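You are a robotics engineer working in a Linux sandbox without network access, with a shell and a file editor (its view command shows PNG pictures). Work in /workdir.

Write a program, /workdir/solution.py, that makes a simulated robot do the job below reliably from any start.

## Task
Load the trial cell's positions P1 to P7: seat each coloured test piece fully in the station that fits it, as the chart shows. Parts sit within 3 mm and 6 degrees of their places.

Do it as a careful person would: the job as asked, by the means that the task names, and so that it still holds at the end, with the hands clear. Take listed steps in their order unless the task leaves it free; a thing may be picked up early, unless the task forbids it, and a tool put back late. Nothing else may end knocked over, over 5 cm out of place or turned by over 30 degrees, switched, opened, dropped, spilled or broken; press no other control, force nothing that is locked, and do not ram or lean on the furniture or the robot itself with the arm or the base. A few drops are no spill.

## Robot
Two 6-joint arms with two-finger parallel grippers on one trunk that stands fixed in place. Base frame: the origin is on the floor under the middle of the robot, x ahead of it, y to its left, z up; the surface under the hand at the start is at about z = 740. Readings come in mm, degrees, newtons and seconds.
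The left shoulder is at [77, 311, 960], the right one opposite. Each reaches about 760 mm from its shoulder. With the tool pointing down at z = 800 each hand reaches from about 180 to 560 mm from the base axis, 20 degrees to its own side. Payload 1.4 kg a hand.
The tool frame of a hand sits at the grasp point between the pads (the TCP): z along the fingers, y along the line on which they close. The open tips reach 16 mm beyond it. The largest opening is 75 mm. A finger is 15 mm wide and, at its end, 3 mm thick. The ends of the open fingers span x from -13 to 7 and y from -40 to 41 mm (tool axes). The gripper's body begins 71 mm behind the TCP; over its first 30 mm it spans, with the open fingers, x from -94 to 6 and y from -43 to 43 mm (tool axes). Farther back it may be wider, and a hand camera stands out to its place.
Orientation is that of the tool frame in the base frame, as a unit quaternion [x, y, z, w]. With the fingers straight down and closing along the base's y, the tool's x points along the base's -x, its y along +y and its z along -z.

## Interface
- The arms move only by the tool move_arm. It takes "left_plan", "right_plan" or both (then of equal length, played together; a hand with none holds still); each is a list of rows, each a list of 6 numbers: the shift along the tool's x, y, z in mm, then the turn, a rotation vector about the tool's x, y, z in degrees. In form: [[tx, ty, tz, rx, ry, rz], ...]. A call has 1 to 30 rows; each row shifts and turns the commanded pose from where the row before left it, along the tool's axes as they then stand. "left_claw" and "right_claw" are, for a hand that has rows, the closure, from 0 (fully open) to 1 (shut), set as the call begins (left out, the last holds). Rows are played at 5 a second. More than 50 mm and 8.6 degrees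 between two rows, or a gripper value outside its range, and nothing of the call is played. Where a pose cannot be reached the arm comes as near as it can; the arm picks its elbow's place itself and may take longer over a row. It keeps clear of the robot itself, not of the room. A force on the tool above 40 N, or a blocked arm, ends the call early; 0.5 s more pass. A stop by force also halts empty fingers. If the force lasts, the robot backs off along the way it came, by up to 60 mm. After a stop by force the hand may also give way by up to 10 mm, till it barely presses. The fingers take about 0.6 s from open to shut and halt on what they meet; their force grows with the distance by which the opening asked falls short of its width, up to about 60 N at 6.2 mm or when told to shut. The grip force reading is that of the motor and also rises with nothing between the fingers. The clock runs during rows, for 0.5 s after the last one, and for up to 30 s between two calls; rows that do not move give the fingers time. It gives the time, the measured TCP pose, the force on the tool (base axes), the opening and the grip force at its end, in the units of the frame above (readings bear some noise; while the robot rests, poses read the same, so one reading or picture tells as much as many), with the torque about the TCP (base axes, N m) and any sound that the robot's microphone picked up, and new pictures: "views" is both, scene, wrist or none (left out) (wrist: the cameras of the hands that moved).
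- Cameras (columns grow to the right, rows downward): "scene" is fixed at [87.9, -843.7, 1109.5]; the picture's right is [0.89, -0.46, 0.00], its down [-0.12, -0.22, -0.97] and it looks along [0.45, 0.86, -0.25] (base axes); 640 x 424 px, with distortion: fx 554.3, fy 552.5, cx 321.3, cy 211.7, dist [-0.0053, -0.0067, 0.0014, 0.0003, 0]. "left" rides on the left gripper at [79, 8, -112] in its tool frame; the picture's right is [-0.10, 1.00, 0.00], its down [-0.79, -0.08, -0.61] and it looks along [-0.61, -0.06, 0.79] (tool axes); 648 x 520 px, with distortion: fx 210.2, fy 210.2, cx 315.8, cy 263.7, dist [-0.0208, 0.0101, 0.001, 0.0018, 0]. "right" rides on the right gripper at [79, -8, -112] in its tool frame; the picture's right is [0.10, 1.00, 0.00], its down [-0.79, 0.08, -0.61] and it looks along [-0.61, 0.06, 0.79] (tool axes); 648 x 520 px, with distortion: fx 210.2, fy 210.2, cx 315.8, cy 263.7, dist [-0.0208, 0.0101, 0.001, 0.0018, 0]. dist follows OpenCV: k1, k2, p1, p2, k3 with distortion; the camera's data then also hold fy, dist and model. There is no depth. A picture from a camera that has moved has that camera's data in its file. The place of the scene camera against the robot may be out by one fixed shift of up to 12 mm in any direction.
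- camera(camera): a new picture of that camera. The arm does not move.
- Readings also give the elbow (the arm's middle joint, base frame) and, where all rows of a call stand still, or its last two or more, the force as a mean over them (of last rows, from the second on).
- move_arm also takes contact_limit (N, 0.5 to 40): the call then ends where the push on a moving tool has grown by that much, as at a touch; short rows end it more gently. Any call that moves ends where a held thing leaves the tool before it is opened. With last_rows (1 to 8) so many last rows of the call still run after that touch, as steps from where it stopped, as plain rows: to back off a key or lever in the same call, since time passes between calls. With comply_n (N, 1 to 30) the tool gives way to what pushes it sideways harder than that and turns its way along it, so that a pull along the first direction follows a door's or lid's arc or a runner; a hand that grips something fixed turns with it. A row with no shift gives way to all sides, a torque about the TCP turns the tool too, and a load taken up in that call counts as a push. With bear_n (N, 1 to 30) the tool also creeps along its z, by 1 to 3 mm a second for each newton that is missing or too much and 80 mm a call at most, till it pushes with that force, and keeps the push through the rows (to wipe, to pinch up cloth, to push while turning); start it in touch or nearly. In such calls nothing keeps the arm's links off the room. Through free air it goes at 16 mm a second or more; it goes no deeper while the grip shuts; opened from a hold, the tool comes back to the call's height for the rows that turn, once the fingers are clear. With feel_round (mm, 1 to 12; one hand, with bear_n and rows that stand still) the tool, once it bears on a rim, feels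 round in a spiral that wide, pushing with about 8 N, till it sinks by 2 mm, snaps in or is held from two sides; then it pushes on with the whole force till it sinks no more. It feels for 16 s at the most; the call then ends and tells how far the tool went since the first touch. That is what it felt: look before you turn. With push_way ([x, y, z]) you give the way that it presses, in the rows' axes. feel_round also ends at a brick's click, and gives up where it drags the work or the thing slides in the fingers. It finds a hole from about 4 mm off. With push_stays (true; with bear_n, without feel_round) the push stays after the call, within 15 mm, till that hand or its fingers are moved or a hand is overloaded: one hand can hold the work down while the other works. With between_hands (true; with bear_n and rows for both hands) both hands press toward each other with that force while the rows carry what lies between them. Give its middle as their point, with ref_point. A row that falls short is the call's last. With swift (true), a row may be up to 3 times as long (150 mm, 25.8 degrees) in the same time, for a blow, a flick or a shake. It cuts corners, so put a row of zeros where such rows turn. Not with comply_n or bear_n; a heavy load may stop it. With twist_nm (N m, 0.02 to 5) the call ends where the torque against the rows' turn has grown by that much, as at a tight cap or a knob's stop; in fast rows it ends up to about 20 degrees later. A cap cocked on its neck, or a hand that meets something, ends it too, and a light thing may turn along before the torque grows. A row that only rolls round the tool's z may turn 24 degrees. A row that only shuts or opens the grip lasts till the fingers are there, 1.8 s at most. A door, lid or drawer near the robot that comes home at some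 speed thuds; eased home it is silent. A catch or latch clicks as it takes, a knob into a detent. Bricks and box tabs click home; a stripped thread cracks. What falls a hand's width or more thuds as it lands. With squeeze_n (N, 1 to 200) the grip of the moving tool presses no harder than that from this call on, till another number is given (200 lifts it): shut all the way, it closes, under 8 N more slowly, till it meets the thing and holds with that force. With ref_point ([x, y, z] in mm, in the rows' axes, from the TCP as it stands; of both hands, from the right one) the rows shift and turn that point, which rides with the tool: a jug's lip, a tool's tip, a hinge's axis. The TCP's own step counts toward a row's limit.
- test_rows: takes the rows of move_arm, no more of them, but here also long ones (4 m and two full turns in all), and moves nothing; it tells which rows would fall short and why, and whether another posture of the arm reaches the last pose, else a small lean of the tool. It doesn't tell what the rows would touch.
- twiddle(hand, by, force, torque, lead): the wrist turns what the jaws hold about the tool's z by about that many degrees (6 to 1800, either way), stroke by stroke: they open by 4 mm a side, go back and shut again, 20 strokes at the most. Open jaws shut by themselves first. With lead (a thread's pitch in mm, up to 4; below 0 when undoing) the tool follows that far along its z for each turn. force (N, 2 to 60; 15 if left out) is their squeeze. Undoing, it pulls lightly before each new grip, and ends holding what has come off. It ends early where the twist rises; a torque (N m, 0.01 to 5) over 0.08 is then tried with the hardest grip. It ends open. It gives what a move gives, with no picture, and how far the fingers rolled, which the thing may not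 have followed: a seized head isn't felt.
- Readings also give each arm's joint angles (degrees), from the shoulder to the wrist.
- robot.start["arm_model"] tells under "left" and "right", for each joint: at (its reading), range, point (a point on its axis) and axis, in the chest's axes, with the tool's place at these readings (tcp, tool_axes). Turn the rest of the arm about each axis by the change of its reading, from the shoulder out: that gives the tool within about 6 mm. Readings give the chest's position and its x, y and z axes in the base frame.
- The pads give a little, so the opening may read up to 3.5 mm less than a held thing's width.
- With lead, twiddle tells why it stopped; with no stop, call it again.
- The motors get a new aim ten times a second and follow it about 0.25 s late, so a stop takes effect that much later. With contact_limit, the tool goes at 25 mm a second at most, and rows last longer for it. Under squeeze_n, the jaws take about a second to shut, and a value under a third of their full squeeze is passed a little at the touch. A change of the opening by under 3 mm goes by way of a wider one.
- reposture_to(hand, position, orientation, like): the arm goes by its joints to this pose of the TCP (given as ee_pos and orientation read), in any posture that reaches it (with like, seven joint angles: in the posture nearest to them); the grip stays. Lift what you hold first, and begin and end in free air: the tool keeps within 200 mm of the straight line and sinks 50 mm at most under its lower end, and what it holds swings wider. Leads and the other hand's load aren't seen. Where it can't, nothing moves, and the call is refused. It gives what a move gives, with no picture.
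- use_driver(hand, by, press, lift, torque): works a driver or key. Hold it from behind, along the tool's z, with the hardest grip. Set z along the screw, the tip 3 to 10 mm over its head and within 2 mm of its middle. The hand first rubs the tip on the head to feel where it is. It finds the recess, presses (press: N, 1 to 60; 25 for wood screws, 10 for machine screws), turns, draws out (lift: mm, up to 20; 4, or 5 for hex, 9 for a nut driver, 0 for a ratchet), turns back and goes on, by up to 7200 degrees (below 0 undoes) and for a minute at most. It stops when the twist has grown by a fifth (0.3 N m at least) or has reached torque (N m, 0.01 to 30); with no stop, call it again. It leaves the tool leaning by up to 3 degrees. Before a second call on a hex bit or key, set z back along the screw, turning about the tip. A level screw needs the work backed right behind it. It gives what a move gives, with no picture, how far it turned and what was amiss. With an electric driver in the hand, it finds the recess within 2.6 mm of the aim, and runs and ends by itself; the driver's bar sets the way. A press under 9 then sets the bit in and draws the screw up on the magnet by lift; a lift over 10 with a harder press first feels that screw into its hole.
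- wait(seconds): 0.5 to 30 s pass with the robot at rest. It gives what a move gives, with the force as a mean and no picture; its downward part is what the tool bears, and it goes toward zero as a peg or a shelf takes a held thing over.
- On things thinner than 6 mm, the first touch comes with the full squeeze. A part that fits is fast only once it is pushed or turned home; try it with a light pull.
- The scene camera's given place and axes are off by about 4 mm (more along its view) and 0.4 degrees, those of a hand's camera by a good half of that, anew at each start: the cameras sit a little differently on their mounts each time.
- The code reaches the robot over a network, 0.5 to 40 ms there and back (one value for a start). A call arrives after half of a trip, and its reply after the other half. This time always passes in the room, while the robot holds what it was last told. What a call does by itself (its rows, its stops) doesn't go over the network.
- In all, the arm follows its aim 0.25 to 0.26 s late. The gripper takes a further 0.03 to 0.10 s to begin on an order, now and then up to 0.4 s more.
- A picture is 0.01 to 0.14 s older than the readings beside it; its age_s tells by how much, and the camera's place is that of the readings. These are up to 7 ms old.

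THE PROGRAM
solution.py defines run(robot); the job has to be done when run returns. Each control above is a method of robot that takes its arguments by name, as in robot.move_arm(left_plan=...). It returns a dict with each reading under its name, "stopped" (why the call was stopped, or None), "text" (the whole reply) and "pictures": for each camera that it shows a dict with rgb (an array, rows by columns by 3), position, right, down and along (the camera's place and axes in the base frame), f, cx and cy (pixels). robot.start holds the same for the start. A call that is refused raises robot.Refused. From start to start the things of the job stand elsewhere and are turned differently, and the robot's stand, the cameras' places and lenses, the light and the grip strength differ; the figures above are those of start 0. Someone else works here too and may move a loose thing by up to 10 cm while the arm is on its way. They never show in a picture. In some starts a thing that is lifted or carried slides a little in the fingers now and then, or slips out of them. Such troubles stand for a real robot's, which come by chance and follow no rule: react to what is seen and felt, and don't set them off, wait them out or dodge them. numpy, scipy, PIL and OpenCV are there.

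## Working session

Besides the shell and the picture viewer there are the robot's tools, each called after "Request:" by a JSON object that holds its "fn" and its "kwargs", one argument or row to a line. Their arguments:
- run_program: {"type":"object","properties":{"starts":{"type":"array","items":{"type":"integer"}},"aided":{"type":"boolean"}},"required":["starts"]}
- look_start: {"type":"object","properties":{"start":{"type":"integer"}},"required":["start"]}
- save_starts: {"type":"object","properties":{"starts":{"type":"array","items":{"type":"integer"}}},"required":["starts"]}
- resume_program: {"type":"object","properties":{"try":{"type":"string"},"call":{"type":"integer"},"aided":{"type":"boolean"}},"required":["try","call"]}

Start 0 reads:
t: 0.0
left_ee_pos: [269.8, 458.7, 1003.7]
left_orientation: [-0.007, 1.0, 0.004, -0.002]
left_wrist_force: [0.4, -0.2, 0.2]
left_moment: [0.04, 0.0, -0.01]
left_gripper_width: 75.0
left_grasp_force: 0.1
left_joint angles: [-31.9, 6.1, 0.0, 92.9, 81.0, 90.5, -31.1]
left_elbow: [100.9, 322.7, 1224.0]
right_ee_pos: [303.4, -132.7, 1005.2]
right_orientation: [-0.008, 1.0, 0.007, -0.002]
right_wrist_force: [0.5, 0.0, 0.2]
right_moment: [0.02, -0.01, 0.03]
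right_gripper_width: 75.0
right_grasp_force: 0.0
right_joint angles: [29.9, 13.5, 0.0, 83.7, 82.6, 89.2, 29.0]
right_elbow: [130.1, -258.6, 1220.0]
chest position: [0.0, 0.0, 960.0]
chest axes: [[1.0, -0.0004, 0.0], [0.0004, 1.0, 0.0], [0.0, 0.0, 1.0]]
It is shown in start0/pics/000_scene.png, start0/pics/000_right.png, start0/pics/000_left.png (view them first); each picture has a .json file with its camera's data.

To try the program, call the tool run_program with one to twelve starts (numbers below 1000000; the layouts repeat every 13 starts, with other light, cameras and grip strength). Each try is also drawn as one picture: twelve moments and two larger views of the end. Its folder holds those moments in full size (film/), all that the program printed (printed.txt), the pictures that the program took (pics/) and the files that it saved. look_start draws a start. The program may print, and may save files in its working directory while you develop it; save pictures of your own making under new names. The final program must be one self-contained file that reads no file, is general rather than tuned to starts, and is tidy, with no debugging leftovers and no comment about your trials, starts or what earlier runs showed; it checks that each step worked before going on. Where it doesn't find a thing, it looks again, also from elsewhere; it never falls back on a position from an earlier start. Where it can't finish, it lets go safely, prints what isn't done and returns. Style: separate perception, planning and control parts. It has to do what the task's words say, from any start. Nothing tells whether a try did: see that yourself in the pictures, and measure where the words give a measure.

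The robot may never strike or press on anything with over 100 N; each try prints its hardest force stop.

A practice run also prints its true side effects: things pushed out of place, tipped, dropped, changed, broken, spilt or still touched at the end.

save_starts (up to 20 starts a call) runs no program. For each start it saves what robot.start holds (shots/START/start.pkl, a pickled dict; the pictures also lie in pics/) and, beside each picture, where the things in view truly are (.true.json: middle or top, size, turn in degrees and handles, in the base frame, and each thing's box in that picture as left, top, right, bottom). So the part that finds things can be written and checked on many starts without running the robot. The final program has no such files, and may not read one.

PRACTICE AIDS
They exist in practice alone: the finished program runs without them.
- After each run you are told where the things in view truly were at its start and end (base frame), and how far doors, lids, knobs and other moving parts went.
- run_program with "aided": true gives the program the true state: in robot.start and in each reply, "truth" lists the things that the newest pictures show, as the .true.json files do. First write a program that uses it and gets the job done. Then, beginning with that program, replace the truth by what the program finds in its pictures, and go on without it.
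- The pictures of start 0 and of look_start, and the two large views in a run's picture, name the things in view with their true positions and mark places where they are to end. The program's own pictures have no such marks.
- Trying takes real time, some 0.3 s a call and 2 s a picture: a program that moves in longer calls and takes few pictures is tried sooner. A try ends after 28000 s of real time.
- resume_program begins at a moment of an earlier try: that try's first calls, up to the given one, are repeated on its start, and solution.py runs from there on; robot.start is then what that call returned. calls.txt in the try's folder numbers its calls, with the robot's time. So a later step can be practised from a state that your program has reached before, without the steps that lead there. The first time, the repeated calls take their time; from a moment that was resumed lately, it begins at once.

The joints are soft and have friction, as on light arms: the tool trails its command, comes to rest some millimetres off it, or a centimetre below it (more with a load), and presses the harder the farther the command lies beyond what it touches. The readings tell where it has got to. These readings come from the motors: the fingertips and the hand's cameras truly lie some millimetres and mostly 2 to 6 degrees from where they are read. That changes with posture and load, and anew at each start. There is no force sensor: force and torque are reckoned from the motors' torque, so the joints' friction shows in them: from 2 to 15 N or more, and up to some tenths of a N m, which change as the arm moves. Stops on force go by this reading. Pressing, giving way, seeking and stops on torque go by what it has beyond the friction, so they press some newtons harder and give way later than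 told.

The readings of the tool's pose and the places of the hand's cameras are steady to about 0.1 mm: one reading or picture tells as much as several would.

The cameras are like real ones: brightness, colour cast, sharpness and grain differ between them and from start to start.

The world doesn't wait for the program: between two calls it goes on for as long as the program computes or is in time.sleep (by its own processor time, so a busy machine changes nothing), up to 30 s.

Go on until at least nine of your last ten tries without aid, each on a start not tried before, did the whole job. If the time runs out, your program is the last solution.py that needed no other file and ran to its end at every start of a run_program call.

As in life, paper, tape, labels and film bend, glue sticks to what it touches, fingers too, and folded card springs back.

```bash
cd /workdir; ls -laR . | head -50; for f in start0/pics/*.json; do echo $f; cat $f; echo; done; nproc; free -g; python3 -V; pip list 2>/dev/null | head -50
```

```text
.:
total 16
drwxr-xr-x  4 agent agent 4096 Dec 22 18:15 .
drwxr-xr-x 22 root  root  4096 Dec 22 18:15 ..
drwxr-xr-x  2 agent agent 4096 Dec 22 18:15 pics
drwxr-xr-x  3 agent agent 4096 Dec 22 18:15 start0

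./pics:
total 8
drwxr-xr-x 2 agent agent 4096 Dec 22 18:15 .
drwxr-xr-x 4 agent agent 4096 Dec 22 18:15 ..

./start0:
total 12
drwxr-xr-x 3 agent agent 4096 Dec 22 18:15 .
drwxr-xr-x 4 agent agent 4096 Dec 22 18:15 ..
drwxr-xr-x 2 agent agent 4096 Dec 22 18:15 pics

./start0/pics:
total 1092
drwxr-xr-x 2 agent agent   4096 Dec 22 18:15 .
drwxr-xr-x 3 agent agent   4096 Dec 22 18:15 ..
-rw-r--r-- 1 agent agent    273 Jan  1  1970 000_left.json
-rw-r--r-- 1 agent agent 380133 Jan  1  1970 000_left.png
-rw-r--r-- 1 agent agent    272 Jan  1  1970 000_right.json
-rw-r--r-- 1 agent agent 390335 Jan  1  1970 000_right.png
-rw-r--r-- 1 agent agent    274 Jan  1  1970 000_scene.json
-rw-r--r-- 1 agent agent 322500 Jan  1  1970 000_scene.png
start0/pics/000_left.json
{"position": [190.3, 464.7, 1116.0], "right": [0.083, 0.9965, 0.0097], "down": [0.7903, -0.0717, 0.6085], "along": [0.6071, -0.0428, -0.7935], "f": 210.2, "cx": 315.8, "cy": 263.7, "fy": 210.2, "dist": [-0.0208, 0.0101, 0.001, 0.0018, 0], "model": "radial", "age_s": 0.026}
start0/pics/000_right.json
{"position": [224.0, -142.7, 1117.1], "right": [-0.114, 0.9934, 0.0153], "down": [0.7882, 0.081, 0.6102], "along": [0.6049, 0.0816, -0.7922], "f": 210.2, "cx": 315.8, "cy": 263.7, "fy": 210.2, "dist": [-0.0208, 0.0101, 0.001, 0.0018, 0], "model": "radial", "age_s": 0.016}
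start0/pics/000_scene.json
{"position": [87.9, -843.7, 1109.5], "right": [0.8857, -0.4643, 0.0], "down": [-0.1168, -0.2228, -0.9678], "along": [0.4494, 0.8572, -0.2516], "f": 554.3, "cx": 321.3, "cy": 211.7, "fy": 552.5, "dist": [-0.0053, -0.0067, 0.0014, 0.0003, 0], "model": "radial", "age_s": 0.02}
2
               total        used        free      shared  buff/cache   available
Mem:               3           0           3           0           0           3
Swap:              0           0           0
Python 3.13.15
```

View /workdir/start0/pics/000_scene.png

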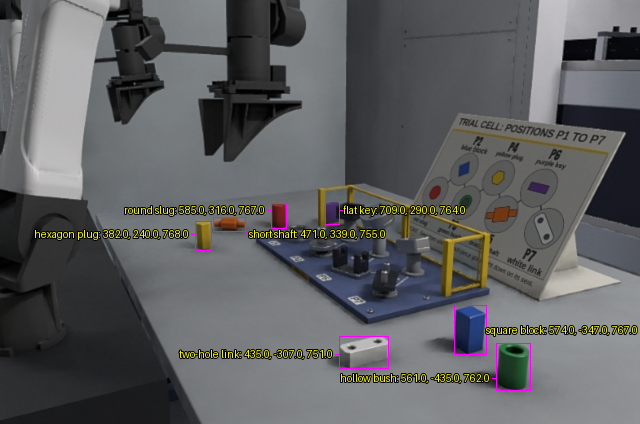

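View /workdir/start0/pics/000_right.png

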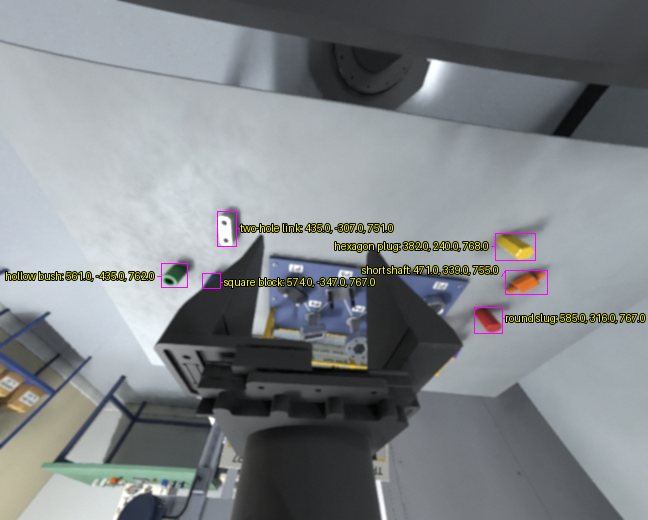

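View /workdir/start0/pics/000_left.png

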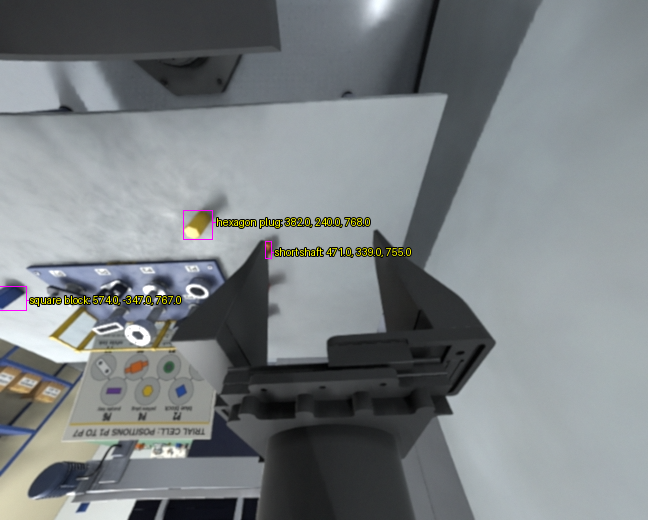

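Request:
{"fn": "save_starts", "kwargs": {
  "starts": [0,1,2,3,4,5,6,7,8,9,10,11,12]
}}

```text
shots/0: start.pkl, pics/000_scene.true.json, pics/000_right.true.json, pics/000_left.true.json
shots/1: start.pkl, pics/000_scene.true.json, pics/000_right.true.json, pics/000_left.true.json
shots/2: start.pkl, pics/000_scene.true.json, pics/000_right.true.json, pics/000_left.true.json
shots/3: start.pkl, pics/000_scene.true.json, pics/000_right.true.json, pics/000_left.true.json
shots/4: start.pkl, pics/000_scene.true.json, pics/000_right.true.json, pics/000_left.true.json
shots/5: start.pkl, pics/000_scene.true.json, pics/000_right.true.json, pics/000_left.true.json
shots/6: start.pkl, pics/000_scene.true.json, pics/000_right.true.json, pics/000_left.true.json
shots/7: start.pkl, pics/000_scene.true.json, pics/000_right.true.json, pics/000_left.true.json
shots/8: start.pkl, pics/000_scene.true.json, pics/000_right.true.json, pics/000_left.true.json
shots/9: start.pkl, pics/000_scene.true.json, pics/000_right.true.json, pics/000_left.true.json
shots/10: start.pkl, pics/000_scene.true.json, pics/000_right.true.json, pics/000_left.true.json
shots/11: start.pkl, pics/000_scene.true.json, pics/000_right.true.json, pics/000_left.true.json
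shots/12: start.pkl, pics/000_scene.true.json, pics/000_right.true.json, pics/000_left.true.json
```

Request:
{"fn": "look_start", "kwargs": {
  "start": 1
}}

```text
t: 0.0
left_ee_pos: [264.1, 456.3, 1001.1]
left_orientation: [-0.008, 1.0, 0.003, -0.006]
left_wrist_force: [0.7, -0.4, 0.6]
left_moment: [0.0, 0.02, 0.05]
left_gripper_width: 75.1
left_grasp_force: 0.0
left_joint angles: [-32.0, 5.2, 0.0, 94.5, 80.8, 90.6, -31.1]
left_elbow: [99.2, 324.1, 1222.4]
right_ee_pos: [256.8, -465.9, 999.9]
right_orientation: [0.008, 1.0, -0.005, -0.007]
right_wrist_force: [-0.5, 0.5, -0.1]
right_moment: [0.0, 0.02, 0.0]
right_gripper_width: 75.0
right_grasp_force: 0.0
right_joint angles: [-34.1, 4.9, 0.0, 95.1, 80.4, 90.9, -33.3]
right_elbow: [95.7, -328.3, 1225.6]
chest position: [-0.2, 0.0, 960.1]
chest axes: [[1.0, -0.0004, 0.0], [0.0004, 1.0, 0.0], [0.0, 0.0, 1.0]]
pictures: runs/002_start1/pics/000_scene.png, runs/002_start1/pics/000_right.png, runs/002_start1/pics/000_left.png
```

```bash
cd /workdir; ls -R shots/0; cat shots/0/pics/000_scene.true.json; echo; cat shots/0/pics/000_right.true.json; python3 -c "
import pickle
s=pickle.load(open('shots/0/start.pkl','rb'))
for k,v in s.items():
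    if k=='pictures':
        for c,p in v.items():
            print(c,{a:(b if a!='rgb' else b.shape) for a,b in p.items()})
    else: print(k,repr(v))
"; python3 -c "import numpy,scipy,cv2,PIL;print(numpy.__version__,scipy.__version__,cv2.__version__,PIL.__version__)"
```

```text
shots/0:
pics
start.pkl

shots/0/pics:
000_left.json
000_left.png
000_left.true.json
000_right.json
000_right.png
000_right.true.json
000_scene.json
000_scene.png
000_scene.true.json
{"time_s": 0.0, "things": [{"name": "round slug", "centre": [585.0, 316.0, 767.0], "size": [34.0, 34.0, 54.0], "yaw": -40.0, "tilt": 0, "foot_top_z": [740.0, 794.0], "box": [271, 203, 286, 228]}, {"name": "square block", "centre": [574.0, -347.0, 767.0], "size": [28.0, 28.0, 54.0], "yaw": -90.0, "tilt": 0, "foot_top_z": [740.0, 794.0], "box": [454, 305, 486, 354]}, {"name": "hollow bush", "centre": [561.0, -435.0, 762.0], "size": [34.0, 34.0, 44.0], "yaw": 65.0, "tilt": 0, "foot_top_z": [740.0, 784.0], "box": [496, 343, 530, 390]}, {"name": "hexagon plug", "centre": [382.0, 240.0, 768.0], "size": [30.0, 26.0, 56.0], "yaw": -179.0, "tilt": 0, "foot_top_z": [740.0, 796.0], "box": [195, 221, 211, 250]}, {"name": "short shaft", "centre": [471.0, 339.0, 755.0], "size": [72.0, 30.0, 30.0], "yaw": 146.0, "tilt": 0, "foot_top_z": [740.0, 770.0], "box": [213, 217, 245, 231]}, {"name": "flat key", "centre": [709.0, 290.0, 764.0], "size": [44.0, 16.0, 48.0], "yaw": -170.0, "tilt": 0, "foot_top_z": [740.0, 788.0], "box": [325, 201, 339, 224]}, {"name": "two-hole link", "centre": [435.0, -307.0, 751.0], "size": [64.0, 24.0, 22.0], "yaw": -2.0, "tilt": 0, "foot_top_z": [740.0, 762.0], "box": [339, 336, 388, 368]}]}
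{"time_s": 0.0, "things": [{"name": "round slug", "centre": [585.0, 316.0, 767.0], "size": [34.0, 34.0, 54.0], "yaw": -40.0, "tilt": 0, "foot_top_z": [740.0, 794.0], "box": [474, 307, 502, 333]}, {"name": "square block", "centre": [574.0, -347.0, 767.0], "size": [28.0, 28.0, 54.0], "yaw": -90.0, "tilt": 0, "foot_top_z": [740.0, 794.0], "box": [202, 273, 220, 288]}, {"name": "hollow bush", "centre": [561.0, -435.0, 762.0], "size": [34.0, 34.0, 44.0], "yaw": 65.0, "tilt": 0, "foot_top_z": [740.0, 784.0], "box": [161, 263, 187, 287]}, {"name": "hexagon plug", "centre": [382.0, 240.0, 768.0], "size": [30.0, 26.0, 56.0], "yaw": -179.0, "tilt": 0, "foot_top_z": [740.0, 796.0], "box": [495, 233, 535, 260]}, {"name": "short shaft", "centre": [471.0, 339.0, 755.0], "size": [72.0, 30.0, 30.0], "yaw": 146.0, "tilt": 0, "foot_top_z": [740.0, 770.0], "box": [505, 270, 547, 294]}, {"name": "flat key", "centre": [709.0, 290.0, 764.0], "size": [44.0, 16.0, 48.0], "yaw": -170.0, "tilt": 0, "foot_top_z": [740.0, 788.0]}, {"name": "two-hole link", "centre": [435.0, -307.0, 751.0], "size": [64.0, 24.0, 22.0], "yaw": -2.0, "tilt": 0, "foot_top_z": [740.0, 762.0], "box": [217, 211, 236, 246]}]}stopped None
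text 't: 0.0\nleft_ee_pos: [269.8, 458.7, 1003.7]\nleft_orientation: [-0.007, 1.0, 0.004, -0.002]\nleft_wrist_force: [0.4, -0.2, 0.2]\nleft_moment: [0.04, 0.0, -0.01]\nleft_gripper_width: 75.0\nleft_grasp_force: 0.1\nleft_joint angles: [-31.9, 6.1, 0.0, 92.9, 81.0, 90.5, -31.1]\nleft_elbow: [100.9, 322.7, 1224.0]\nright_ee_pos: [303.4, -132.7, 1005.2]\nright_orientation: [-0.008, 1.0, 0.007, -0.002]\nright_wrist_force: [0.5, 0.0, 0.2]\nright_moment: [0.02, -0.01, 0.03]\nright_gripper_width: 75.0\nright_grasp_force: 0.0\nright_joint angles: [29.9, 13.5, 0.0, 83.7, 82.6, 89.2, 29.0]\nright_elbow: [130.1, -258.6, 1220.0]\nchest position: [0.0, 0.0, 960.0]\nchest axes: [[1.0, -0.0004, 0.0], [0.0004, 1.0, 0.0], [0.0, 0.0, 1.0]]'
t 0.0
left_ee_pos [269.8, 458.7, 1003.7]
left_orientation [-0.007, 1.0, 0.004, -0.002]
left_wrist_force [0.4, -0.2, 0.2]
left_moment [0.04, 0.0, -0.01]
left_gripper_width 75.0
left_grasp_force 0.1
left_joint angles [-31.9, 6.1, 0.0, 92.9, 81.0, 90.5, -31.1]
left_elbow [100.9, 322.7, 1224.0]
right_ee_pos [303.4, -132.7, 1005.2]
right_orientation [-0.008, 1.0, 0.007, -0.002]
right_wrist_force [0.5, 0.0, 0.2]
right_moment [0.02, -0.01, 0.03]
right_gripper_width 75.0
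right_grasp_force 0.0
right_joint angles [29.9, 13.5, 0.0, 83.7, 82.6, 89.2, 29.0]
right_elbow [130.1, -258.6, 1220.0]
chest position [0.0, 0.0, 960.0]
chest axes [[1.0, -0.0004, 0.0], [0.0004, 1.0, 0.0], [0.0, 0.0, 1.0]]
scene {'position': array([  87.9, -843.7, 1109.5]), 'right': array([ 0.8857, -0.4643,  0.    ]), 'down': array([-0.1168, -0.2228, -0.9678]), 'along': array([ 0.4494,  0.8572, -0.2516]), 'f': 554.3, 'cx': 321.3, 'cy': 211.7, 'fy': 552.5, 'dist': array([-0.0053, -0.0067,  0.0014,  0.0003,  0.    ]), 'model': 'radial', 'age_s': 0.02, 'rgb': (424, 640, 3)}
right {'position': array([ 224. , -142.7, 1117.1]), 'right': array([-0.114 ,  0.9934,  0.0153]), 'down': array([0.7882, 0.081 , 0.6102]), 'along': array([ 0.6049,  0.0816, -0.7922]), 'f': 210.2, 'cx': 315.8, 'cy': 263.7, 'fy': 210.2, 'dist': array([-0.0208,  0.0101,  0.001 ,  0.0018,  0.    ]), 'model': 'radial', 'age_s': 0.016, 'rgb': (520, 648, 3)}
left {'position': array([ 190.3,  464.7, 1116. ]), 'right': array([0.083 , 0.9965, 0.0097]), 'down': array([ 0.7903, -0.0717,  0.6085]), 'along': array([ 0.6071, -0.0428, -0.7935]), 'f': 210.2, 'cx': 315.8, 'cy': 263.7, 'fy': 210.2, 'dist': array([-0.0208,  0.0101,  0.001 ,  0.0018,  0.    ]), 'model': 'radial', 'age_s': 0.026, 'rgb': (520, 648, 3)}
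arm_model {'left': {'at': [-31.89, 6.08, 0.0, 92.85, 81.0, 90.54, -31.09], 'range': [[-148.0, 173.0], [-88.0, 118.0], [0.0, 0.0], [2.0, 175.0], [-88.0, 88.0], [2.0, 178.0], [-118.0, 118.0]], 'point': [[60.0, 300.0, -40.9], [77.0, 310.5, 0.0], [77.0, 310.5, 0.0], [100.7, 325.3, 262.5], [314.1, 458.1, 283.8], [347.7, 479.0, 209.8], [314.0, 458.5, 174.5]], 'axis': [[0.0, 0.0, -1.0], [-0.5283, 0.849, 0.0], [0.0, 0.0, 0.0], [-0.5283, 0.849, 0.0], [-0.5283, 0.849, 0.0], [0.849, 0.5283, 0.0012], [0.004, -0.0087, 1.0]], 'slides': [False, False, False, False, False, False, False], 'tcp': [269.5, 459.0, 43.7], 'tool_axes': [[-0.9999, -0.014, 0.0039], [-0.0139, 0.9999, 0.0088], [-0.004, 0.0087, -1.0]]}, 'right': {'at': [29.9, 13.55, 0.0, 83.72, 82.56, 89.21, 28.99], 'range': [[-148.0, 173.0], [-88.0, 118.0], [0.0, 0.0], [2.0, 175.0], [-88.0, 88.0], [2.0, 178.0], [-118.0, 118.0]], 'point': [[60.0, -300.0, -40.9], [77.3, -290.0, 0.0], [77.3, -290.0, 0.0], [130.9, -259.2, 256.7], [348.2, -134.2, 285.2], [382.7, -114.5, 211.3], [348.3, -133.7, 175.9]], 'axis': [[0.0, 0.0, 1.0], [-0.4985, 0.8669, 0.0], [0.0, 0.0, 0.0], [-0.4985, 0.8669, 0.0], [-0.4985, 0.8669, 0.0], [-0.8669, -0.4985, -0.003], [-0.0043, 0.0135, -0.9999]], 'slides': [False, False, False, False, False, False, False], 'tcp': [303.7, -132.6, 45.1], 'tool_axes': [[-0.9999, -0.016, 0.0041], [-0.016, 0.9998, 0.0136], [-0.0043, 0.0135, -0.9999]]}}
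2.3.5 1.16.1 4.12.0 12.3.0
```

View /workdir/runs/002_start1/pics/000_scene.png

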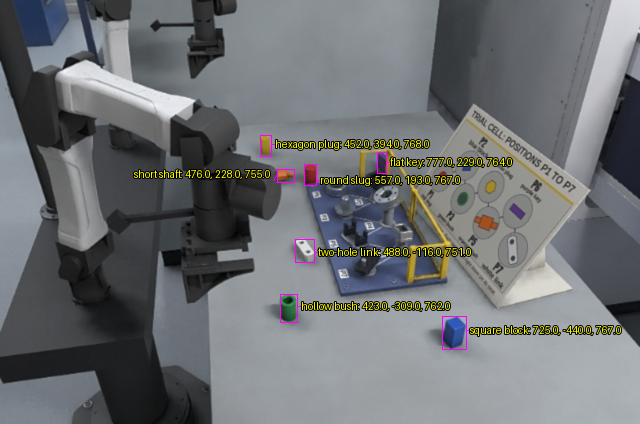

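```bash
cd /workdir; mkdir -p dev v; cat > dev/sheet.py <<'E'
import pickle,json,numpy as np,cv2
ims=[]
for s in range(13):
    d=pickle.load(open(f'shots/{s}/start.pkl','rb'))
    p=d['pictures']['scene']
    print(s,'cam',p['position'],p['along'],p['f'],p['rgb'].shape,'L',d['left_ee_pos'],'R',d['right_ee_pos'], d['pictures']['left']['f'],d['pictures']['left']['rgb'].shape,d['chest position'])
    t={}
    for c in('scene','left','right'):
        for th in json.load(open(f'shots/{s}/pics/000_{c}.true.json'))['things']: t[th['name']]=th
    for n,th in sorted(t.items()): print('    ',n,th['centre'],th['size'],th['yaw'],th['tilt'],[k for k in th if k not in('name','centre','size','yaw','tilt','foot_top_z','box')])
    im=p['rgb'].copy(); cv2.putText(im,str(s),(5,25),0,1,(255,0,0),2); ims.append(im)
ims+= [np.zeros_like(ims[0])]*3
for k in range(0,16,4):
    a=np.vstack([np.hstack(ims[k:k+2]),np.hstack(ims[k+2:k+4])])
    cv2.imwrite(f'v/sheet{k//4}.png',a[...,::-1])
E
python3 dev/sheet.py
```

```text
0 cam [  87.9 -843.7 1109.5] [ 0.4494  0.8572 -0.2516] 554.3 (424, 640, 3) L [269.8, 458.7, 1003.7] R [303.4, -132.7, 1005.2] 210.2 (520, 648, 3) [0.0, 0.0, 960.0]
     flat key [709.0, 290.0, 764.0] [44.0, 16.0, 48.0] -170.0 0 []
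     hexagon plug [382.0, 240.0, 768.0] [30.0, 26.0, 56.0] -179.0 0 []
     hollow bush [561.0, -435.0, 762.0] [34.0, 34.0, 44.0] 65.0 0 []
     round slug [585.0, 316.0, 767.0] [34.0, 34.0, 54.0] -40.0 0 []
     short shaft [471.0, 339.0, 755.0] [72.0, 30.0, 30.0] 146.0 0 []
     square block [574.0, -347.0, 767.0] [28.0, 28.0, 54.0] -90.0 0 []
     two-hole link [435.0, -307.0, 751.0] [64.0, 24.0, 22.0] -2.0 0 []
1 cam [  328.4 -1135.4  1581.7] [ 0.1548  0.8123 -0.5623] 564.6 (424, 640, 3) L [264.1, 456.3, 1001.1] R [256.8, -465.9, 999.9] 210.2 (520, 648, 3) [-0.2, 0.0, 960.1]
     flat key [777.0, 229.0, 764.0] [44.0, 16.0, 48.0] -72.0 0 []
     hexagon plug [452.0, 394.0, 768.0] [30.0, 26.0, 56.0] 165.0 0 []
     hollow bush [423.0, -309.0, 762.0] [34.0, 34.0, 44.0] 12.0 0 []
     round slug [557.0, 193.0, 767.0] [34.0, 34.0, 54.0] 4.0 0 []
     short shaft [476.0, 228.0, 755.0] [72.0, 30.0, 30.0] -179.0 0 []
     square block [725.0, -440.0, 767.0] [28.0, 28.0, 54.0] 15.0 0 []
     two-hole link [488.0, -116.0, 751.0] [64.0, 24.0, 22.0] -76.0 0 []
2 cam [ 312.8 -834.6 1597.6] [ 0.0644  0.6575 -0.7507] 401.3 (424, 640, 3) L [297.0, 402.2, 1003.0] R [207.0, -509.3, 1002.3] 210.2 (520, 648, 3) [0.0, -0.1, 960.2]
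     flat key [591.0, 170.0, 764.0] [44.0, 16.0, 48.0] 132.0 0 []
     hexagon plug [491.0, 307.0, 768.0] [30.0, 26.0, 56.0] -176.0 0 []
     hollow bush [337.0, -498.0, 762.0] [34.0, 34.0, 44.0] 68.0 0 []
     round slug [425.0, 162.0, 767.0] [34.0, 34.0, 54.0] 18.0 0 []
     short shaft [574.0, 280.0, 755.0] [72.0, 30.0, 30.0] 149.0 0 []
     square block [376.0, -229.0, 767.0] [28.0, 28.0, 54.0] 96.0 0 []
     two-hole link [582.0, -540.0, 751.0] [64.0, 24.0, 22.0] -107.0 0 []
3 cam [ 453.8  566.5 1685.7] [ 0.0872 -0.4848 -0.8702] 459.8 (424, 640, 3) L [293.5, 160.8, 1003.9] R [273.7, -448.0, 1022.5] 210.2 (520, 648, 3) [-0.1, -0.2, 960.0]
     flat key [413.0, 391.0, 764.0] [44.0, 16.0, 48.0] -155.0 0 []
     hexagon plug [517.0, 137.0, 768.0] [30.0, 26.0, 56.0] 90.0 0 []
     hollow bush [473.0, -193.0, 762.0] [34.0, 34.0, 44.0] 55.0 0 []
     round slug [471.0, 85.0, 767.0] [34.0, 34.0, 54.0] 90.0 0 []
     short shaft [514.0, 262.0, 755.0] [72.0, 30.0, 30.0] -141.0 0 []
     square block [583.0, -366.0, 767.0] [28.0, 28.0, 54.0] 158.0 0 []
     two-hole link [495.0, -22.0, 751.0] [64.0, 24.0, 22.0] -155.0 0 []
4 cam [-520.9 -861.3 1249.6] [ 0.7761  0.4897 -0.3974] 564.6 (424, 640, 3) L [305.8, 304.0, 1000.9] R [69.8, -571.6, 996.6] 210.2 (520, 648, 3) [0.1, 0.1, 960.0]
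     flat key [558.0, -146.0, 764.0] [44.0, 16.0, 48.0] -81.0 0 []
     hexagon plug [655.0, -257.0, 768.0] [30.0, 26.0, 56.0] 131.0 0 []
     hollow bush [230.0, -740.0, 762.0] [34.0, 34.0, 44.0] -95.0 0 []
     round slug [341.0, -171.0, 767.0] [34.0, 34.0, 54.0] 58.0 0 []
     short shaft [606.0, -72.0, 755.0] [72.0, 30.0, 30.0] -110.0 0 []
     square block [101.0, -693.0, 767.0] [28.0, 28.0, 54.0] -85.0 0 []
     two-hole link [104.0, -496.0, 751.0] [64.0, 24.0, 22.0] 83.0 0 []
5 cam [ 341.4  701.3 1568.6] [ 0.1515 -0.6667 -0.7298] 388.1 (424, 640, 3) L [271.0, 457.3, 1002.4] R [291.5, -160.1, 1026.0] 210.2 (520, 648, 3) [0.1, -0.0, 960.0]
     flat key [547.0, 436.0, 764.0] [44.0, 16.0, 48.0] 105.0 0 []
     hexagon plug [481.0, 404.0, 768.0] [30.0, 26.0, 56.0] 7.0 0 []
     hollow bush [426.0, -277.0, 762.0] [34.0, 34.0, 44.0] -148.0 0 []
     round slug [652.0, 311.0, 767.0] [34.0, 34.0, 54.0] -98.0 0 []
     short shaft [458.0, 327.0, 755.0] [72.0, 30.0, 30.0] 96.0 0 []
     square block [520.0, -314.0, 767.0] [28.0, 28.0, 54.0] -32.0 0 []
     two-hole link [507.0, -455.0, 751.0] [64.0, 24.0, 22.0] -72.0 0 []
6 cam [    8.4 -1233.8  2026.8] [ 0.2736  0.7016 -0.658 ] 564.6 (424, 640, 3) L [269.0, 454.0, 1000.4] R [258.0, -471.9, 1001.4] 210.2 (520, 648, 3) [-0.0, -0.1, 960.1]
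     flat key [608.0, 397.0, 764.0] [44.0, 16.0, 48.0] -77.0 0 []
     hexagon plug [529.0, 247.0, 768.0] [30.0, 26.0, 56.0] -148.0 0 []
     hollow bush [357.0, -285.0, 762.0] [34.0, 34.0, 44.0] -137.0 0 []
     round slug [555.0, 353.0, 767.0] [34.0, 34.0, 54.0] 170.0 0 []
     short shaft [378.0, 115.0, 755.0] [72.0, 30.0, 30.0] -68.0 0 []
     square block [740.0, -330.0, 767.0] [28.0, 28.0, 54.0] -135.0 0 []
     two-hole link [581.0, -278.0, 751.0] [64.0, 24.0, 22.0] 18.0 0 []
7 cam [ 265.   532.3 1705.6] [ 0.1635 -0.5526 -0.8172] 421.5 (424, 640, 3) L [269.2, 455.9, 1001.7] R [256.0, -467.6, 1000.7] 210.2 (520, 648, 3) [-0.0, -0.1, 960.1]
     flat key [651.0, 186.0, 764.0] [44.0, 16.0, 48.0] -93.0 0 []
     hexagon plug [532.0, 205.0, 768.0] [30.0, 26.0, 56.0] -66.0 0 []
     hollow bush [666.0, -398.0, 762.0] [34.0, 34.0, 44.0] 66.0 0 []
     round slug [486.0, 353.0, 767.0] [34.0, 34.0, 54.0] -164.0 0 []
     short shaft [397.0, 275.0, 755.0] [72.0, 30.0, 30.0] 128.0 0 []
     square block [511.0, -392.0, 767.0] [28.0, 28.0, 54.0] -53.0 0 []
     two-hole link [400.0, -211.0, 751.0] [64.0, 24.0, 22.0] -152.0 0 []
8 cam [ 231.8 -934.1 1162.8] [ 0.2495  0.906  -0.3419] 483.6 (424, 640, 3) L [276.3, 436.5, 1002.0] R [247.5, -484.4, 1002.1] 210.2 (520, 648, 3) [0.0, 0.1, 960.0]
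     flat key [579.0, 320.0, 764.0] [44.0, 16.0, 48.0] -23.0 0 []
     hexagon plug [411.0, 187.0, 768.0] [30.0, 26.0, 56.0] 19.0 0 []
     hollow bush [508.0, -494.0, 762.0] [34.0, 34.0, 44.0] 100.0 0 []
     round slug [547.0, 204.0, 767.0] [34.0, 34.0, 54.0] -27.0 0 []
     short shaft [476.0, 348.0, 755.0] [72.0, 30.0, 30.0] 157.0 0 []
     square block [704.0, -349.0, 767.0] [28.0, 28.0, 54.0] -56.0 0 []
     two-hole link [399.0, -282.0, 751.0] [64.0, 24.0, 22.0] -138.0 0 []
9 cam [ 280.1 -639.9 1664.1] [ 0.2094  0.4961 -0.8426] 426.0 (424, 640, 3) L [306.1, 304.0, 1001.0] R [204.5, -511.8, 1004.2] 210.2 (520, 648, 3) [-0.1, 0.1, 960.0]
     flat key [450.0, 270.0, 764.0] [44.0, 16.0, 48.0] 157.0 0 []
     hexagon plug [610.0, 205.0, 768.0] [30.0, 26.0, 56.0] -119.0 0 []
     hollow bush [457.0, -376.0, 762.0] [34.0, 34.0, 44.0] 74.0 0 []
     round slug [459.0, 203.0, 767.0] [34.0, 34.0, 54.0] -150.0 0 []
     short shaft [409.0, -13.0, 755.0] [72.0, 30.0, 30.0] 93.0 0 []
     square block [547.0, -393.0, 767.0] [28.0, 28.0, 54.0] 150.0 0 []
     two-hole link [624.0, -506.0, 751.0] [64.0, 24.0, 22.0] -179.0 0 []
10 cam [ 359.2  662.8 1645.8] [ 0.1223 -0.5967 -0.7931] 389.4 (424, 640, 3) L [259.9, 468.0, 1002.9] R [268.6, -458.8, 1002.4] 210.2 (520, 648, 3) [-0.2, 0.1, 960.1]
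     flat key [405.0, 362.0, 764.0] [44.0, 16.0, 48.0] -93.0 0 []
     hexagon plug [538.0, 359.0, 768.0] [30.0, 26.0, 56.0] -118.0 0 []
     hollow bush [517.0, -279.0, 762.0] [34.0, 34.0, 44.0] 48.0 0 []
     round slug [541.0, 295.0, 767.0] [34.0, 34.0, 54.0] -56.0 0 []
     short shaft [588.0, 446.0, 755.0] [72.0, 30.0, 30.0] -121.0 0 []
     square block [613.0, -246.0, 767.0] [28.0, 28.0, 54.0] -100.0 0 []
     two-hole link [458.0, -385.0, 751.0] [64.0, 24.0, 22.0] 71.0 0 []
11 cam [ 205.9 -568.7 1599.4] [ 0.1993  0.6018 -0.7734] 418.1 (424, 640, 3) L [300.0, 261.4, 1007.6] R [294.0, -404.6, 1001.0] 210.2 (520, 648, 3) [0.1, 0.2, 960.0]
     flat key [348.0, 150.0, 764.0] [44.0, 16.0, 48.0] -8.0 0 []
     hexagon plug [326.0, 297.0, 768.0] [30.0, 26.0, 56.0] -62.0 0 []
     hollow bush [329.0, -305.0, 762.0] [34.0, 34.0, 44.0] -84.0 0 []
     round slug [483.0, 390.0, 767.0] [34.0, 34.0, 54.0] 81.0 0 []
     short shaft [403.0, 300.0, 755.0] [72.0, 30.0, 30.0] -12.0 0 []
     square block [541.0, -323.0, 767.0] [28.0, 28.0, 54.0] 163.0 0 []
     two-hole link [356.0, 73.0, 751.0] [64.0, 24.0, 22.0] 97.0 0 []
12 cam [ 306.2  622.6 1700.8] [ 0.1224 -0.5633 -0.8171] 390.4 (424, 640, 3) L [307.8, 131.7, 1004.3] R [268.3, -454.3, 1001.5] 210.2 (520, 648, 3) [-0.2, 0.1, 960.0]
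     flat key [412.0, 308.0, 764.0] [44.0, 16.0, 48.0] 45.0 0 []
     hexagon plug [349.0, 140.0, 768.0] [30.0, 26.0, 56.0] 175.0 0 []
     hollow bush [532.0, -417.0, 762.0] [34.0, 34.0, 44.0] 34.0 0 []
     round slug [504.0, 293.0, 767.0] [34.0, 34.0, 54.0] 116.0 0 []
     short shaft [306.0, 379.0, 755.0] [72.0, 30.0, 30.0] 69.0 0 []
     square block [566.0, -324.0, 767.0] [28.0, 28.0, 54.0] 49.0 0 []
     two-hole link [449.0, -213.0, 751.0] [64.0, 24.0, 22.0] 86.0 0 []
```

View /workdir/v/sheet0.png

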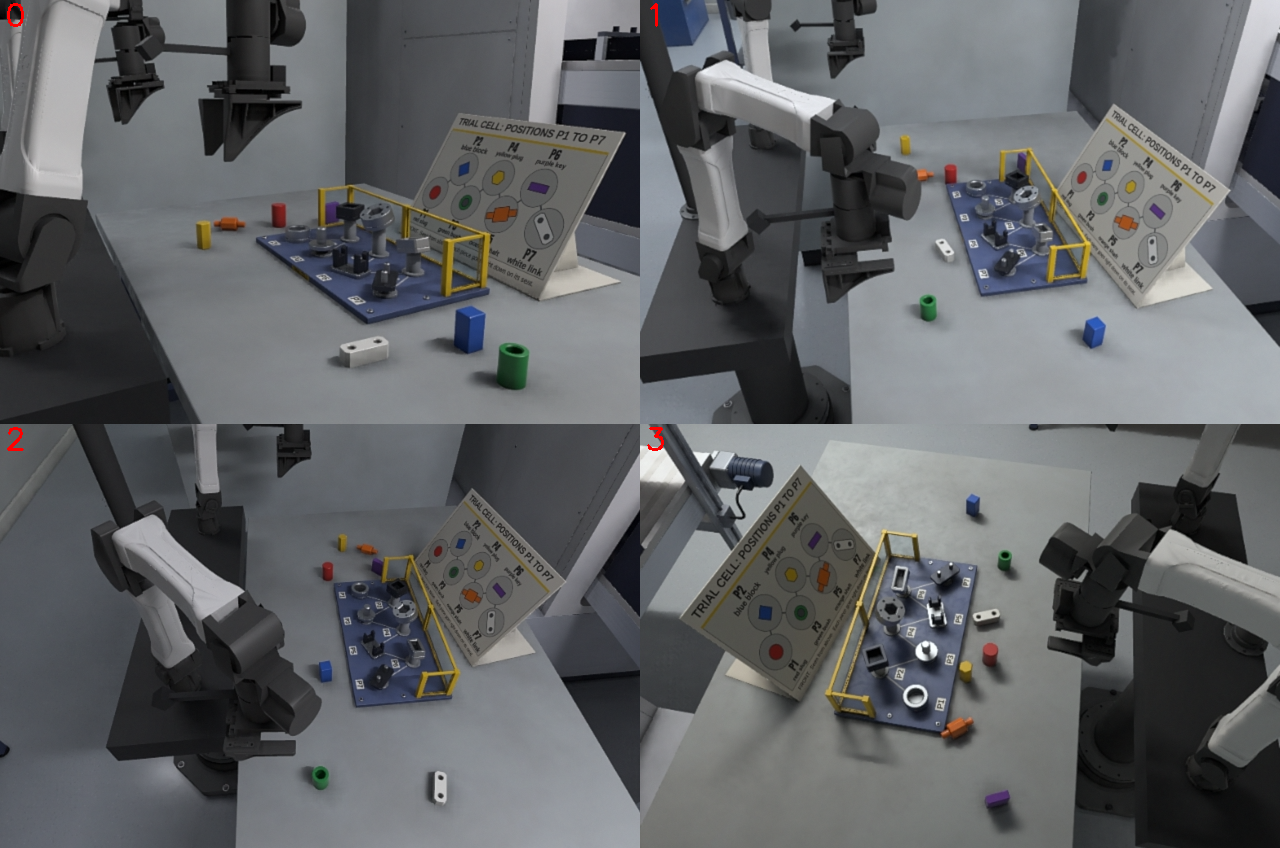

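View /workdir/v/sheet1.png

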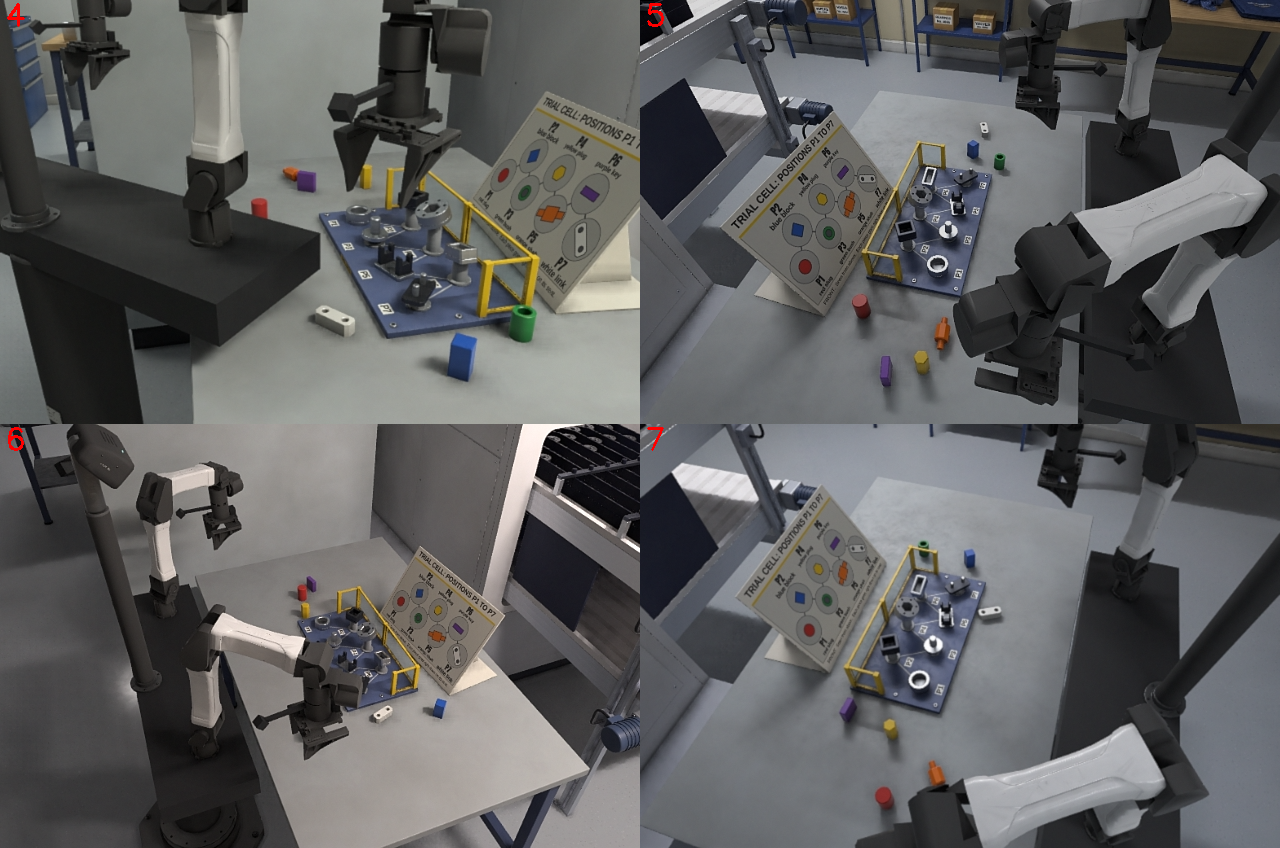

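View /workdir/v/sheet2.png

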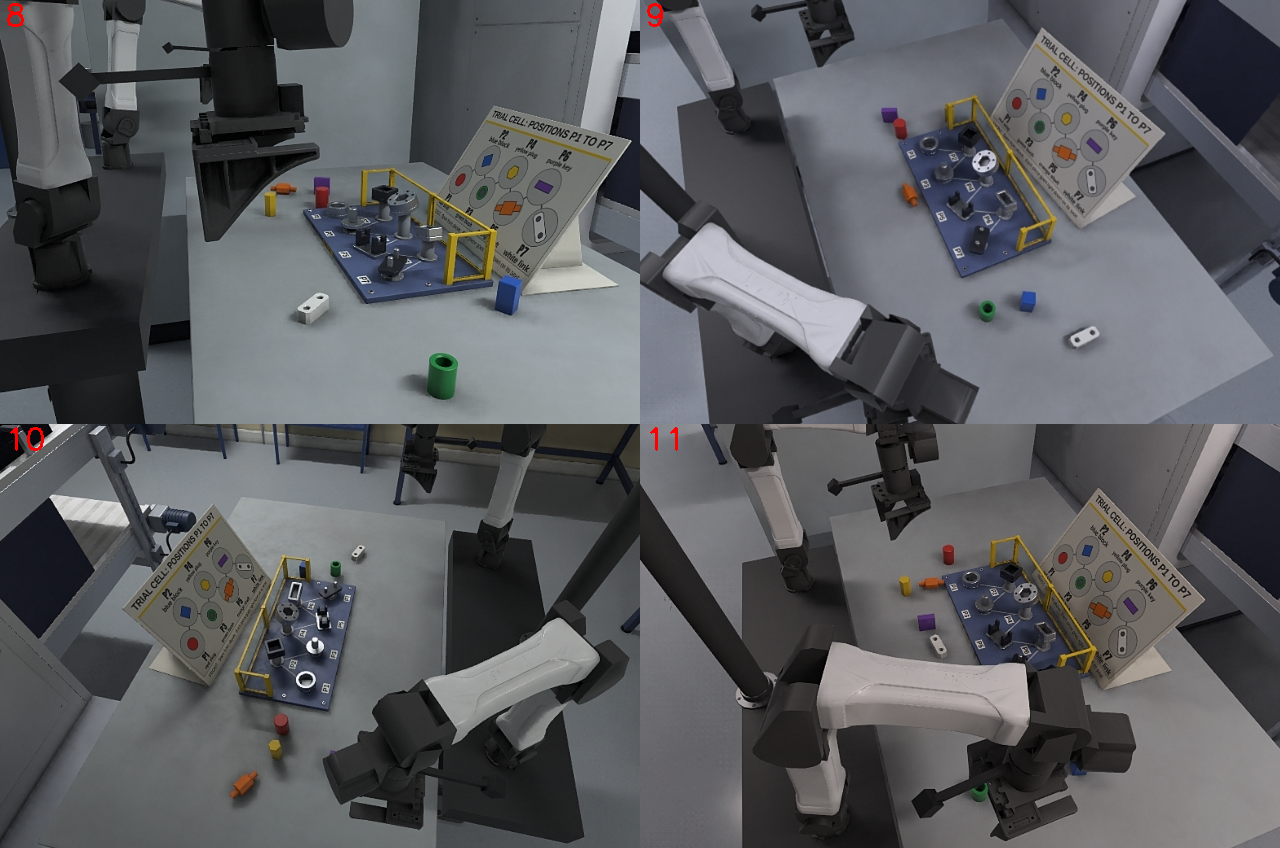

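```bash
cd /workdir; cat > dev/z.py <<'E'
import sys,cv2
# zoom: file x0 y0 x1 y1 scale out
f=sys.argv[1]; x0,y0,x1,y1,s=map(int,sys.argv[2:7])
im=cv2.imread(f)[y0:y1,x0:x1]
cv2.imwrite(sys.argv[7] if len(sys.argv)>7 else 'v/z.png',cv2.resize(im,None,fx=s,fy=s,interpolation=cv2.INTER_CUBIC))
E
python3 dev/z.py shots/3/pics/000_scene.png 170 90 370 330 4
cat > dev/kin0.py <<'E'
import pickle,numpy as np
from scipy.spatial.transform import Rotation as Ro
np.set_printoptions(precision=2,suppress=True,linewidth=150)
def zero(m,q0):
    P=np.array(m['point']);A=np.array(m['axis']);at=np.array(m['at'])
    R=np.eye(3);t=np.zeros(3);PP=[];AA=[]
    for i in range(7):
        PP.append(R@P[i]+t);AA.append(R@A[i])
        if i==2: continue
        r=Ro.from_rotvec(A[i]/np.linalg.norm(A[i])*np.radians(q0[i]-at[i])).as_matrix()
        t=t+R@(P[i]-r@P[i]);R=R@r
    return np.array(PP),np.array(AA),R@np.array(m['tcp'])+t,(R@np.array(m['tool_axes']).T)
for s in (0,4,3):
    d=pickle.load(open(f'shots/{s}/start.pkl','rb'))
    for h in('left','right'):
        P,A,t,R=zero(d['arm_model'][h],[0,0,0,90,0,90,0])
        print(s,h,d['arm_model'][h]['range']);print(np.hstack([P,A]));print(t,R.ravel())
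E
python3 dev/kin0.py | head -40
```

```text
0 left [[-148.0, 173.0], [-88.0, 118.0], [0.0, 0.0], [2.0, 175.0], [-88.0, 88.0], [2.0, 178.0], [-118.0, 118.0]]
[[ 60.   300.   -40.9    0.     0.    -1.  ]
 [ 79.98 299.93   0.    -0.     1.     0.  ]
 [ 79.98 299.93   0.     0.     0.     0.  ]
 [ 79.96 299.98 263.98  -0.     1.    -0.  ]
 [324.96 300.   324.04  -0.     1.    -0.  ]
 [399.   299.99 363.52   0.     0.     1.  ]
 [434.26 300.06 324.03  -1.    -0.     0.  ]]
[565.23 300.05 280.05] [-0. -0.  1.  0.  1.  0. -1.  0. -0.]
0 right [[-148.0, 173.0], [-88.0, 118.0], [0.0, 0.0], [2.0, 175.0], [-88.0, 88.0], [2.0, 178.0], [-118.0, 118.0]]
[[  60.   -300.    -40.9     0.      0.      1.  ]
 [  79.98 -299.95    0.     -0.      1.      0.  ]
 [  79.98 -299.95    0.      0.      0.      0.  ]
 [  79.94 -299.97  264.04   -0.      1.     -0.  ]
 [ 325.   -299.93  324.03   -0.      1.      0.  ]
 [ 399.02 -300.05  363.54    0.      0.     -1.  ]
 [ 434.31 -300.04  324.04    1.      0.      0.  ]]
[ 565.3  -299.99  280.01] [ 0. -0.  1. -0.  1.  0. -1. -0.  0.]
4 left [[-148.0, 173.0], [-88.0, 118.0], [0.0, 0.0], [2.0, 175.0], [-88.0, 88.0], [2.0, 178.0], [-118.0, 118.0]]
[[ 60.   300.   -40.9    0.     0.    -1.  ]
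 [ 80.   299.99   0.    -0.     1.     0.  ]
 [ 80.   299.99   0.     0.     0.     0.  ]
 [ 80.02 299.99 264.03  -0.     1.     0.  ]
 [325.02 299.98 324.03  -0.     1.     0.  ]
 [399.04 299.96 363.5   -0.    -0.     1.  ]
 [434.33 300.02 323.99  -1.    -0.    -0.  ]]
[565.33 300.05 280.06] [ 0. -0.  1. -0.  1.  0. -1. -0.  0.]
4 right [[-148.0, 173.0], [-88.0, 118.0], [0.0, 0.0], [2.0, 175.0], [-88.0, 88.0], [2.0, 178.0], [-118.0, 118.0]]
[[  60.   -300.    -40.9     0.      0.      1.  ]
 [  79.98 -299.98    0.     -0.      1.      0.  ]
 [  79.98 -299.98    0.      0.      0.      0.  ]
 [  79.94 -299.97  264.04   -0.      1.      0.  ]
 [ 325.04 -300.01  323.97   -0.      1.      0.  ]
 [ 399.04 -299.99  363.47   -0.     -0.     -1.  ]
 [ 434.25 -299.99  323.95    1.      0.     -0.  ]]
[ 565.33 -299.98  280.  ] [-0. -0.  1. -0.  1.  0. -1. -0. -0.]
3 left [[-148.0, 173.0], [-88.0, 118.0], [0.0, 0.0], [2.0, 175.0], [-88.0, 88.0], [2.0, 178.0], [-118.0, 118.0]]
[[ 60.   300.   -40.9    0.     0.    -1.  ]
 [ 79.99 299.94   0.    -0.     1.     0.  ]
 [ 79.99 299.94   0.     0.     0.     0.  ]
```

View /workdir/v/z.png

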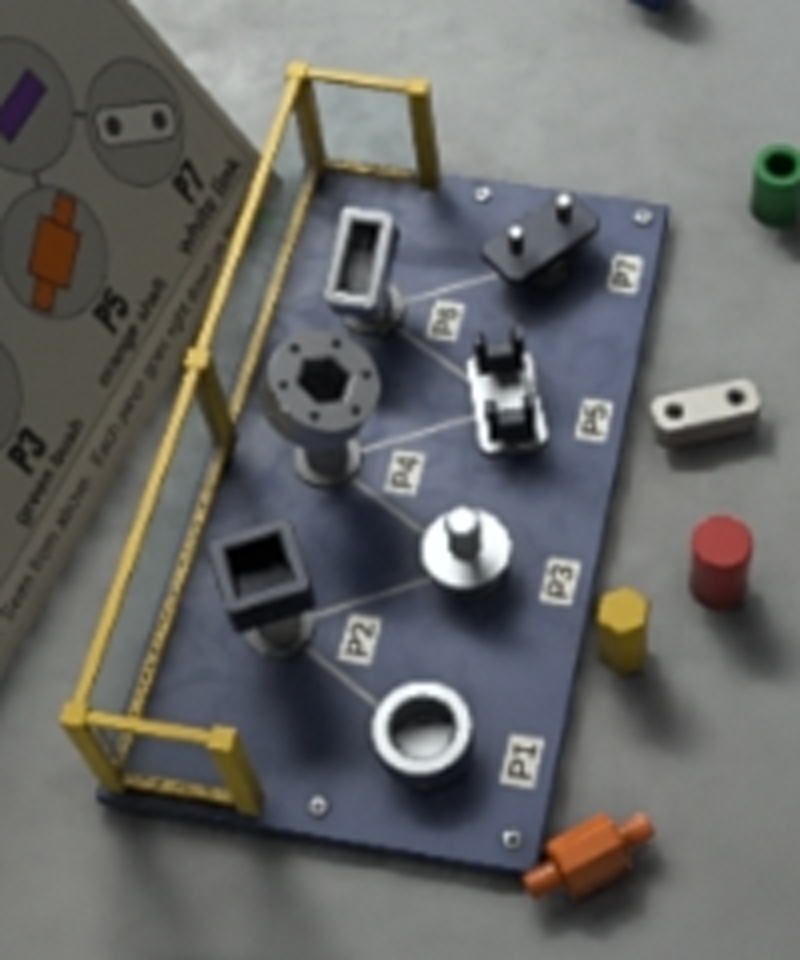

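```bash
cd /workdir; cat > dev/bp.py <<'E'
import pickle,numpy as np,cv2
np.set_printoptions(precision=1,suppress=True,linewidth=150)
def bp(p,uv,z):
    K=np.array([[p['f'],0,p['cx']],[0,p['fy'],p['cy']],[0,0,1]])
    n=cv2.undistortPoints(np.array(uv,float).reshape(-1,1,2),K,p['dist']).reshape(-1,2)
    d=n[:,:1]*p['right']+n[:,1:]*p['down']+p['along']
    return p['position']+d*((z-p['position'][2])/d[:,2:])
if __name__=='__main__':
    d=pickle.load(open('shots/3/start.pkl','rb'))
    c=bp(d['pictures']['scene'],np.array([(535,868),(668,207),(305,165),(98,797)])/4+[170-.4,90-.4],750);print(c,np.linalg.norm(c-np.roll(c,1,0),axis=1))
    d=pickle.load(open('shots/0/start.pkl','rb'))
    c=bp(d['pictures']['scene'],[(256,238),(366,320),(490,290)],750);print(c)
    for s,pts in {1:[(949-640,183),(982-640,294),(1088-640,281)],4:[(318,212),(390,335)],11:[(942-640,570-424)],12:[]}.items():
        d=pickle.load(open(f'shots/{s}/start.pkl','rb'))
        if pts: print(s,bp(d['pictures']['scene'],pts,750))
    for s,pts in {2:[(334,582-424),(357,706-424)],5:[(962-640,295),(993-640,171)],7:[(940-640,712-424),(987-640,581-424)],8:[(303,211),(365,300)],9:[(897-640,139),(962-640,275)],10:[(329,708-424),(355,587-424)]}.items():
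        d=pickle.load(open(f'shots/{s}/start.pkl','rb'))
        print(s,bp(d['pictures']['scene'],pts,750).ravel())
E
python3 dev/bp.py
```

```text
[[ 544.   277.1  750. ]
 [ 545.8 -166.3  750. ]
 [ 783.7 -158.7  750. ]
 [ 781.4  280.1  750. ]] [237.4 443.5 238.  438.9]
[[ 497.9  244.9  750. ]
 [ 493.6 -211.3  750. ]
 [ 737.7 -210.6  750. ]]
1 [[ 550.3  215.1  750. ]
 [ 541.9 -253.1  750. ]
 [ 782.1 -255.7  750. ]]
4 [[ 449.4 -240.4  750. ]
 [ 119.9 -577.   750. ]]
11 [[450.4 354.8 750. ]]
2 [ 448.2  131.9  750.   449.7 -328.4  750. ]
5 [ 448.7  221.5  750.   452.  -244.1  750. ]
7 [ 441.1  121.8  750.   439.1 -333.   750. ]
8 [ 490.2  176.9  750.   488.8 -274.1  750. ]
9 [ 434.1  198.3  750.   440.6 -263.7  750. ]
10 [ 431.6  212.2  750.   431.1 -226.8  750. ]
```

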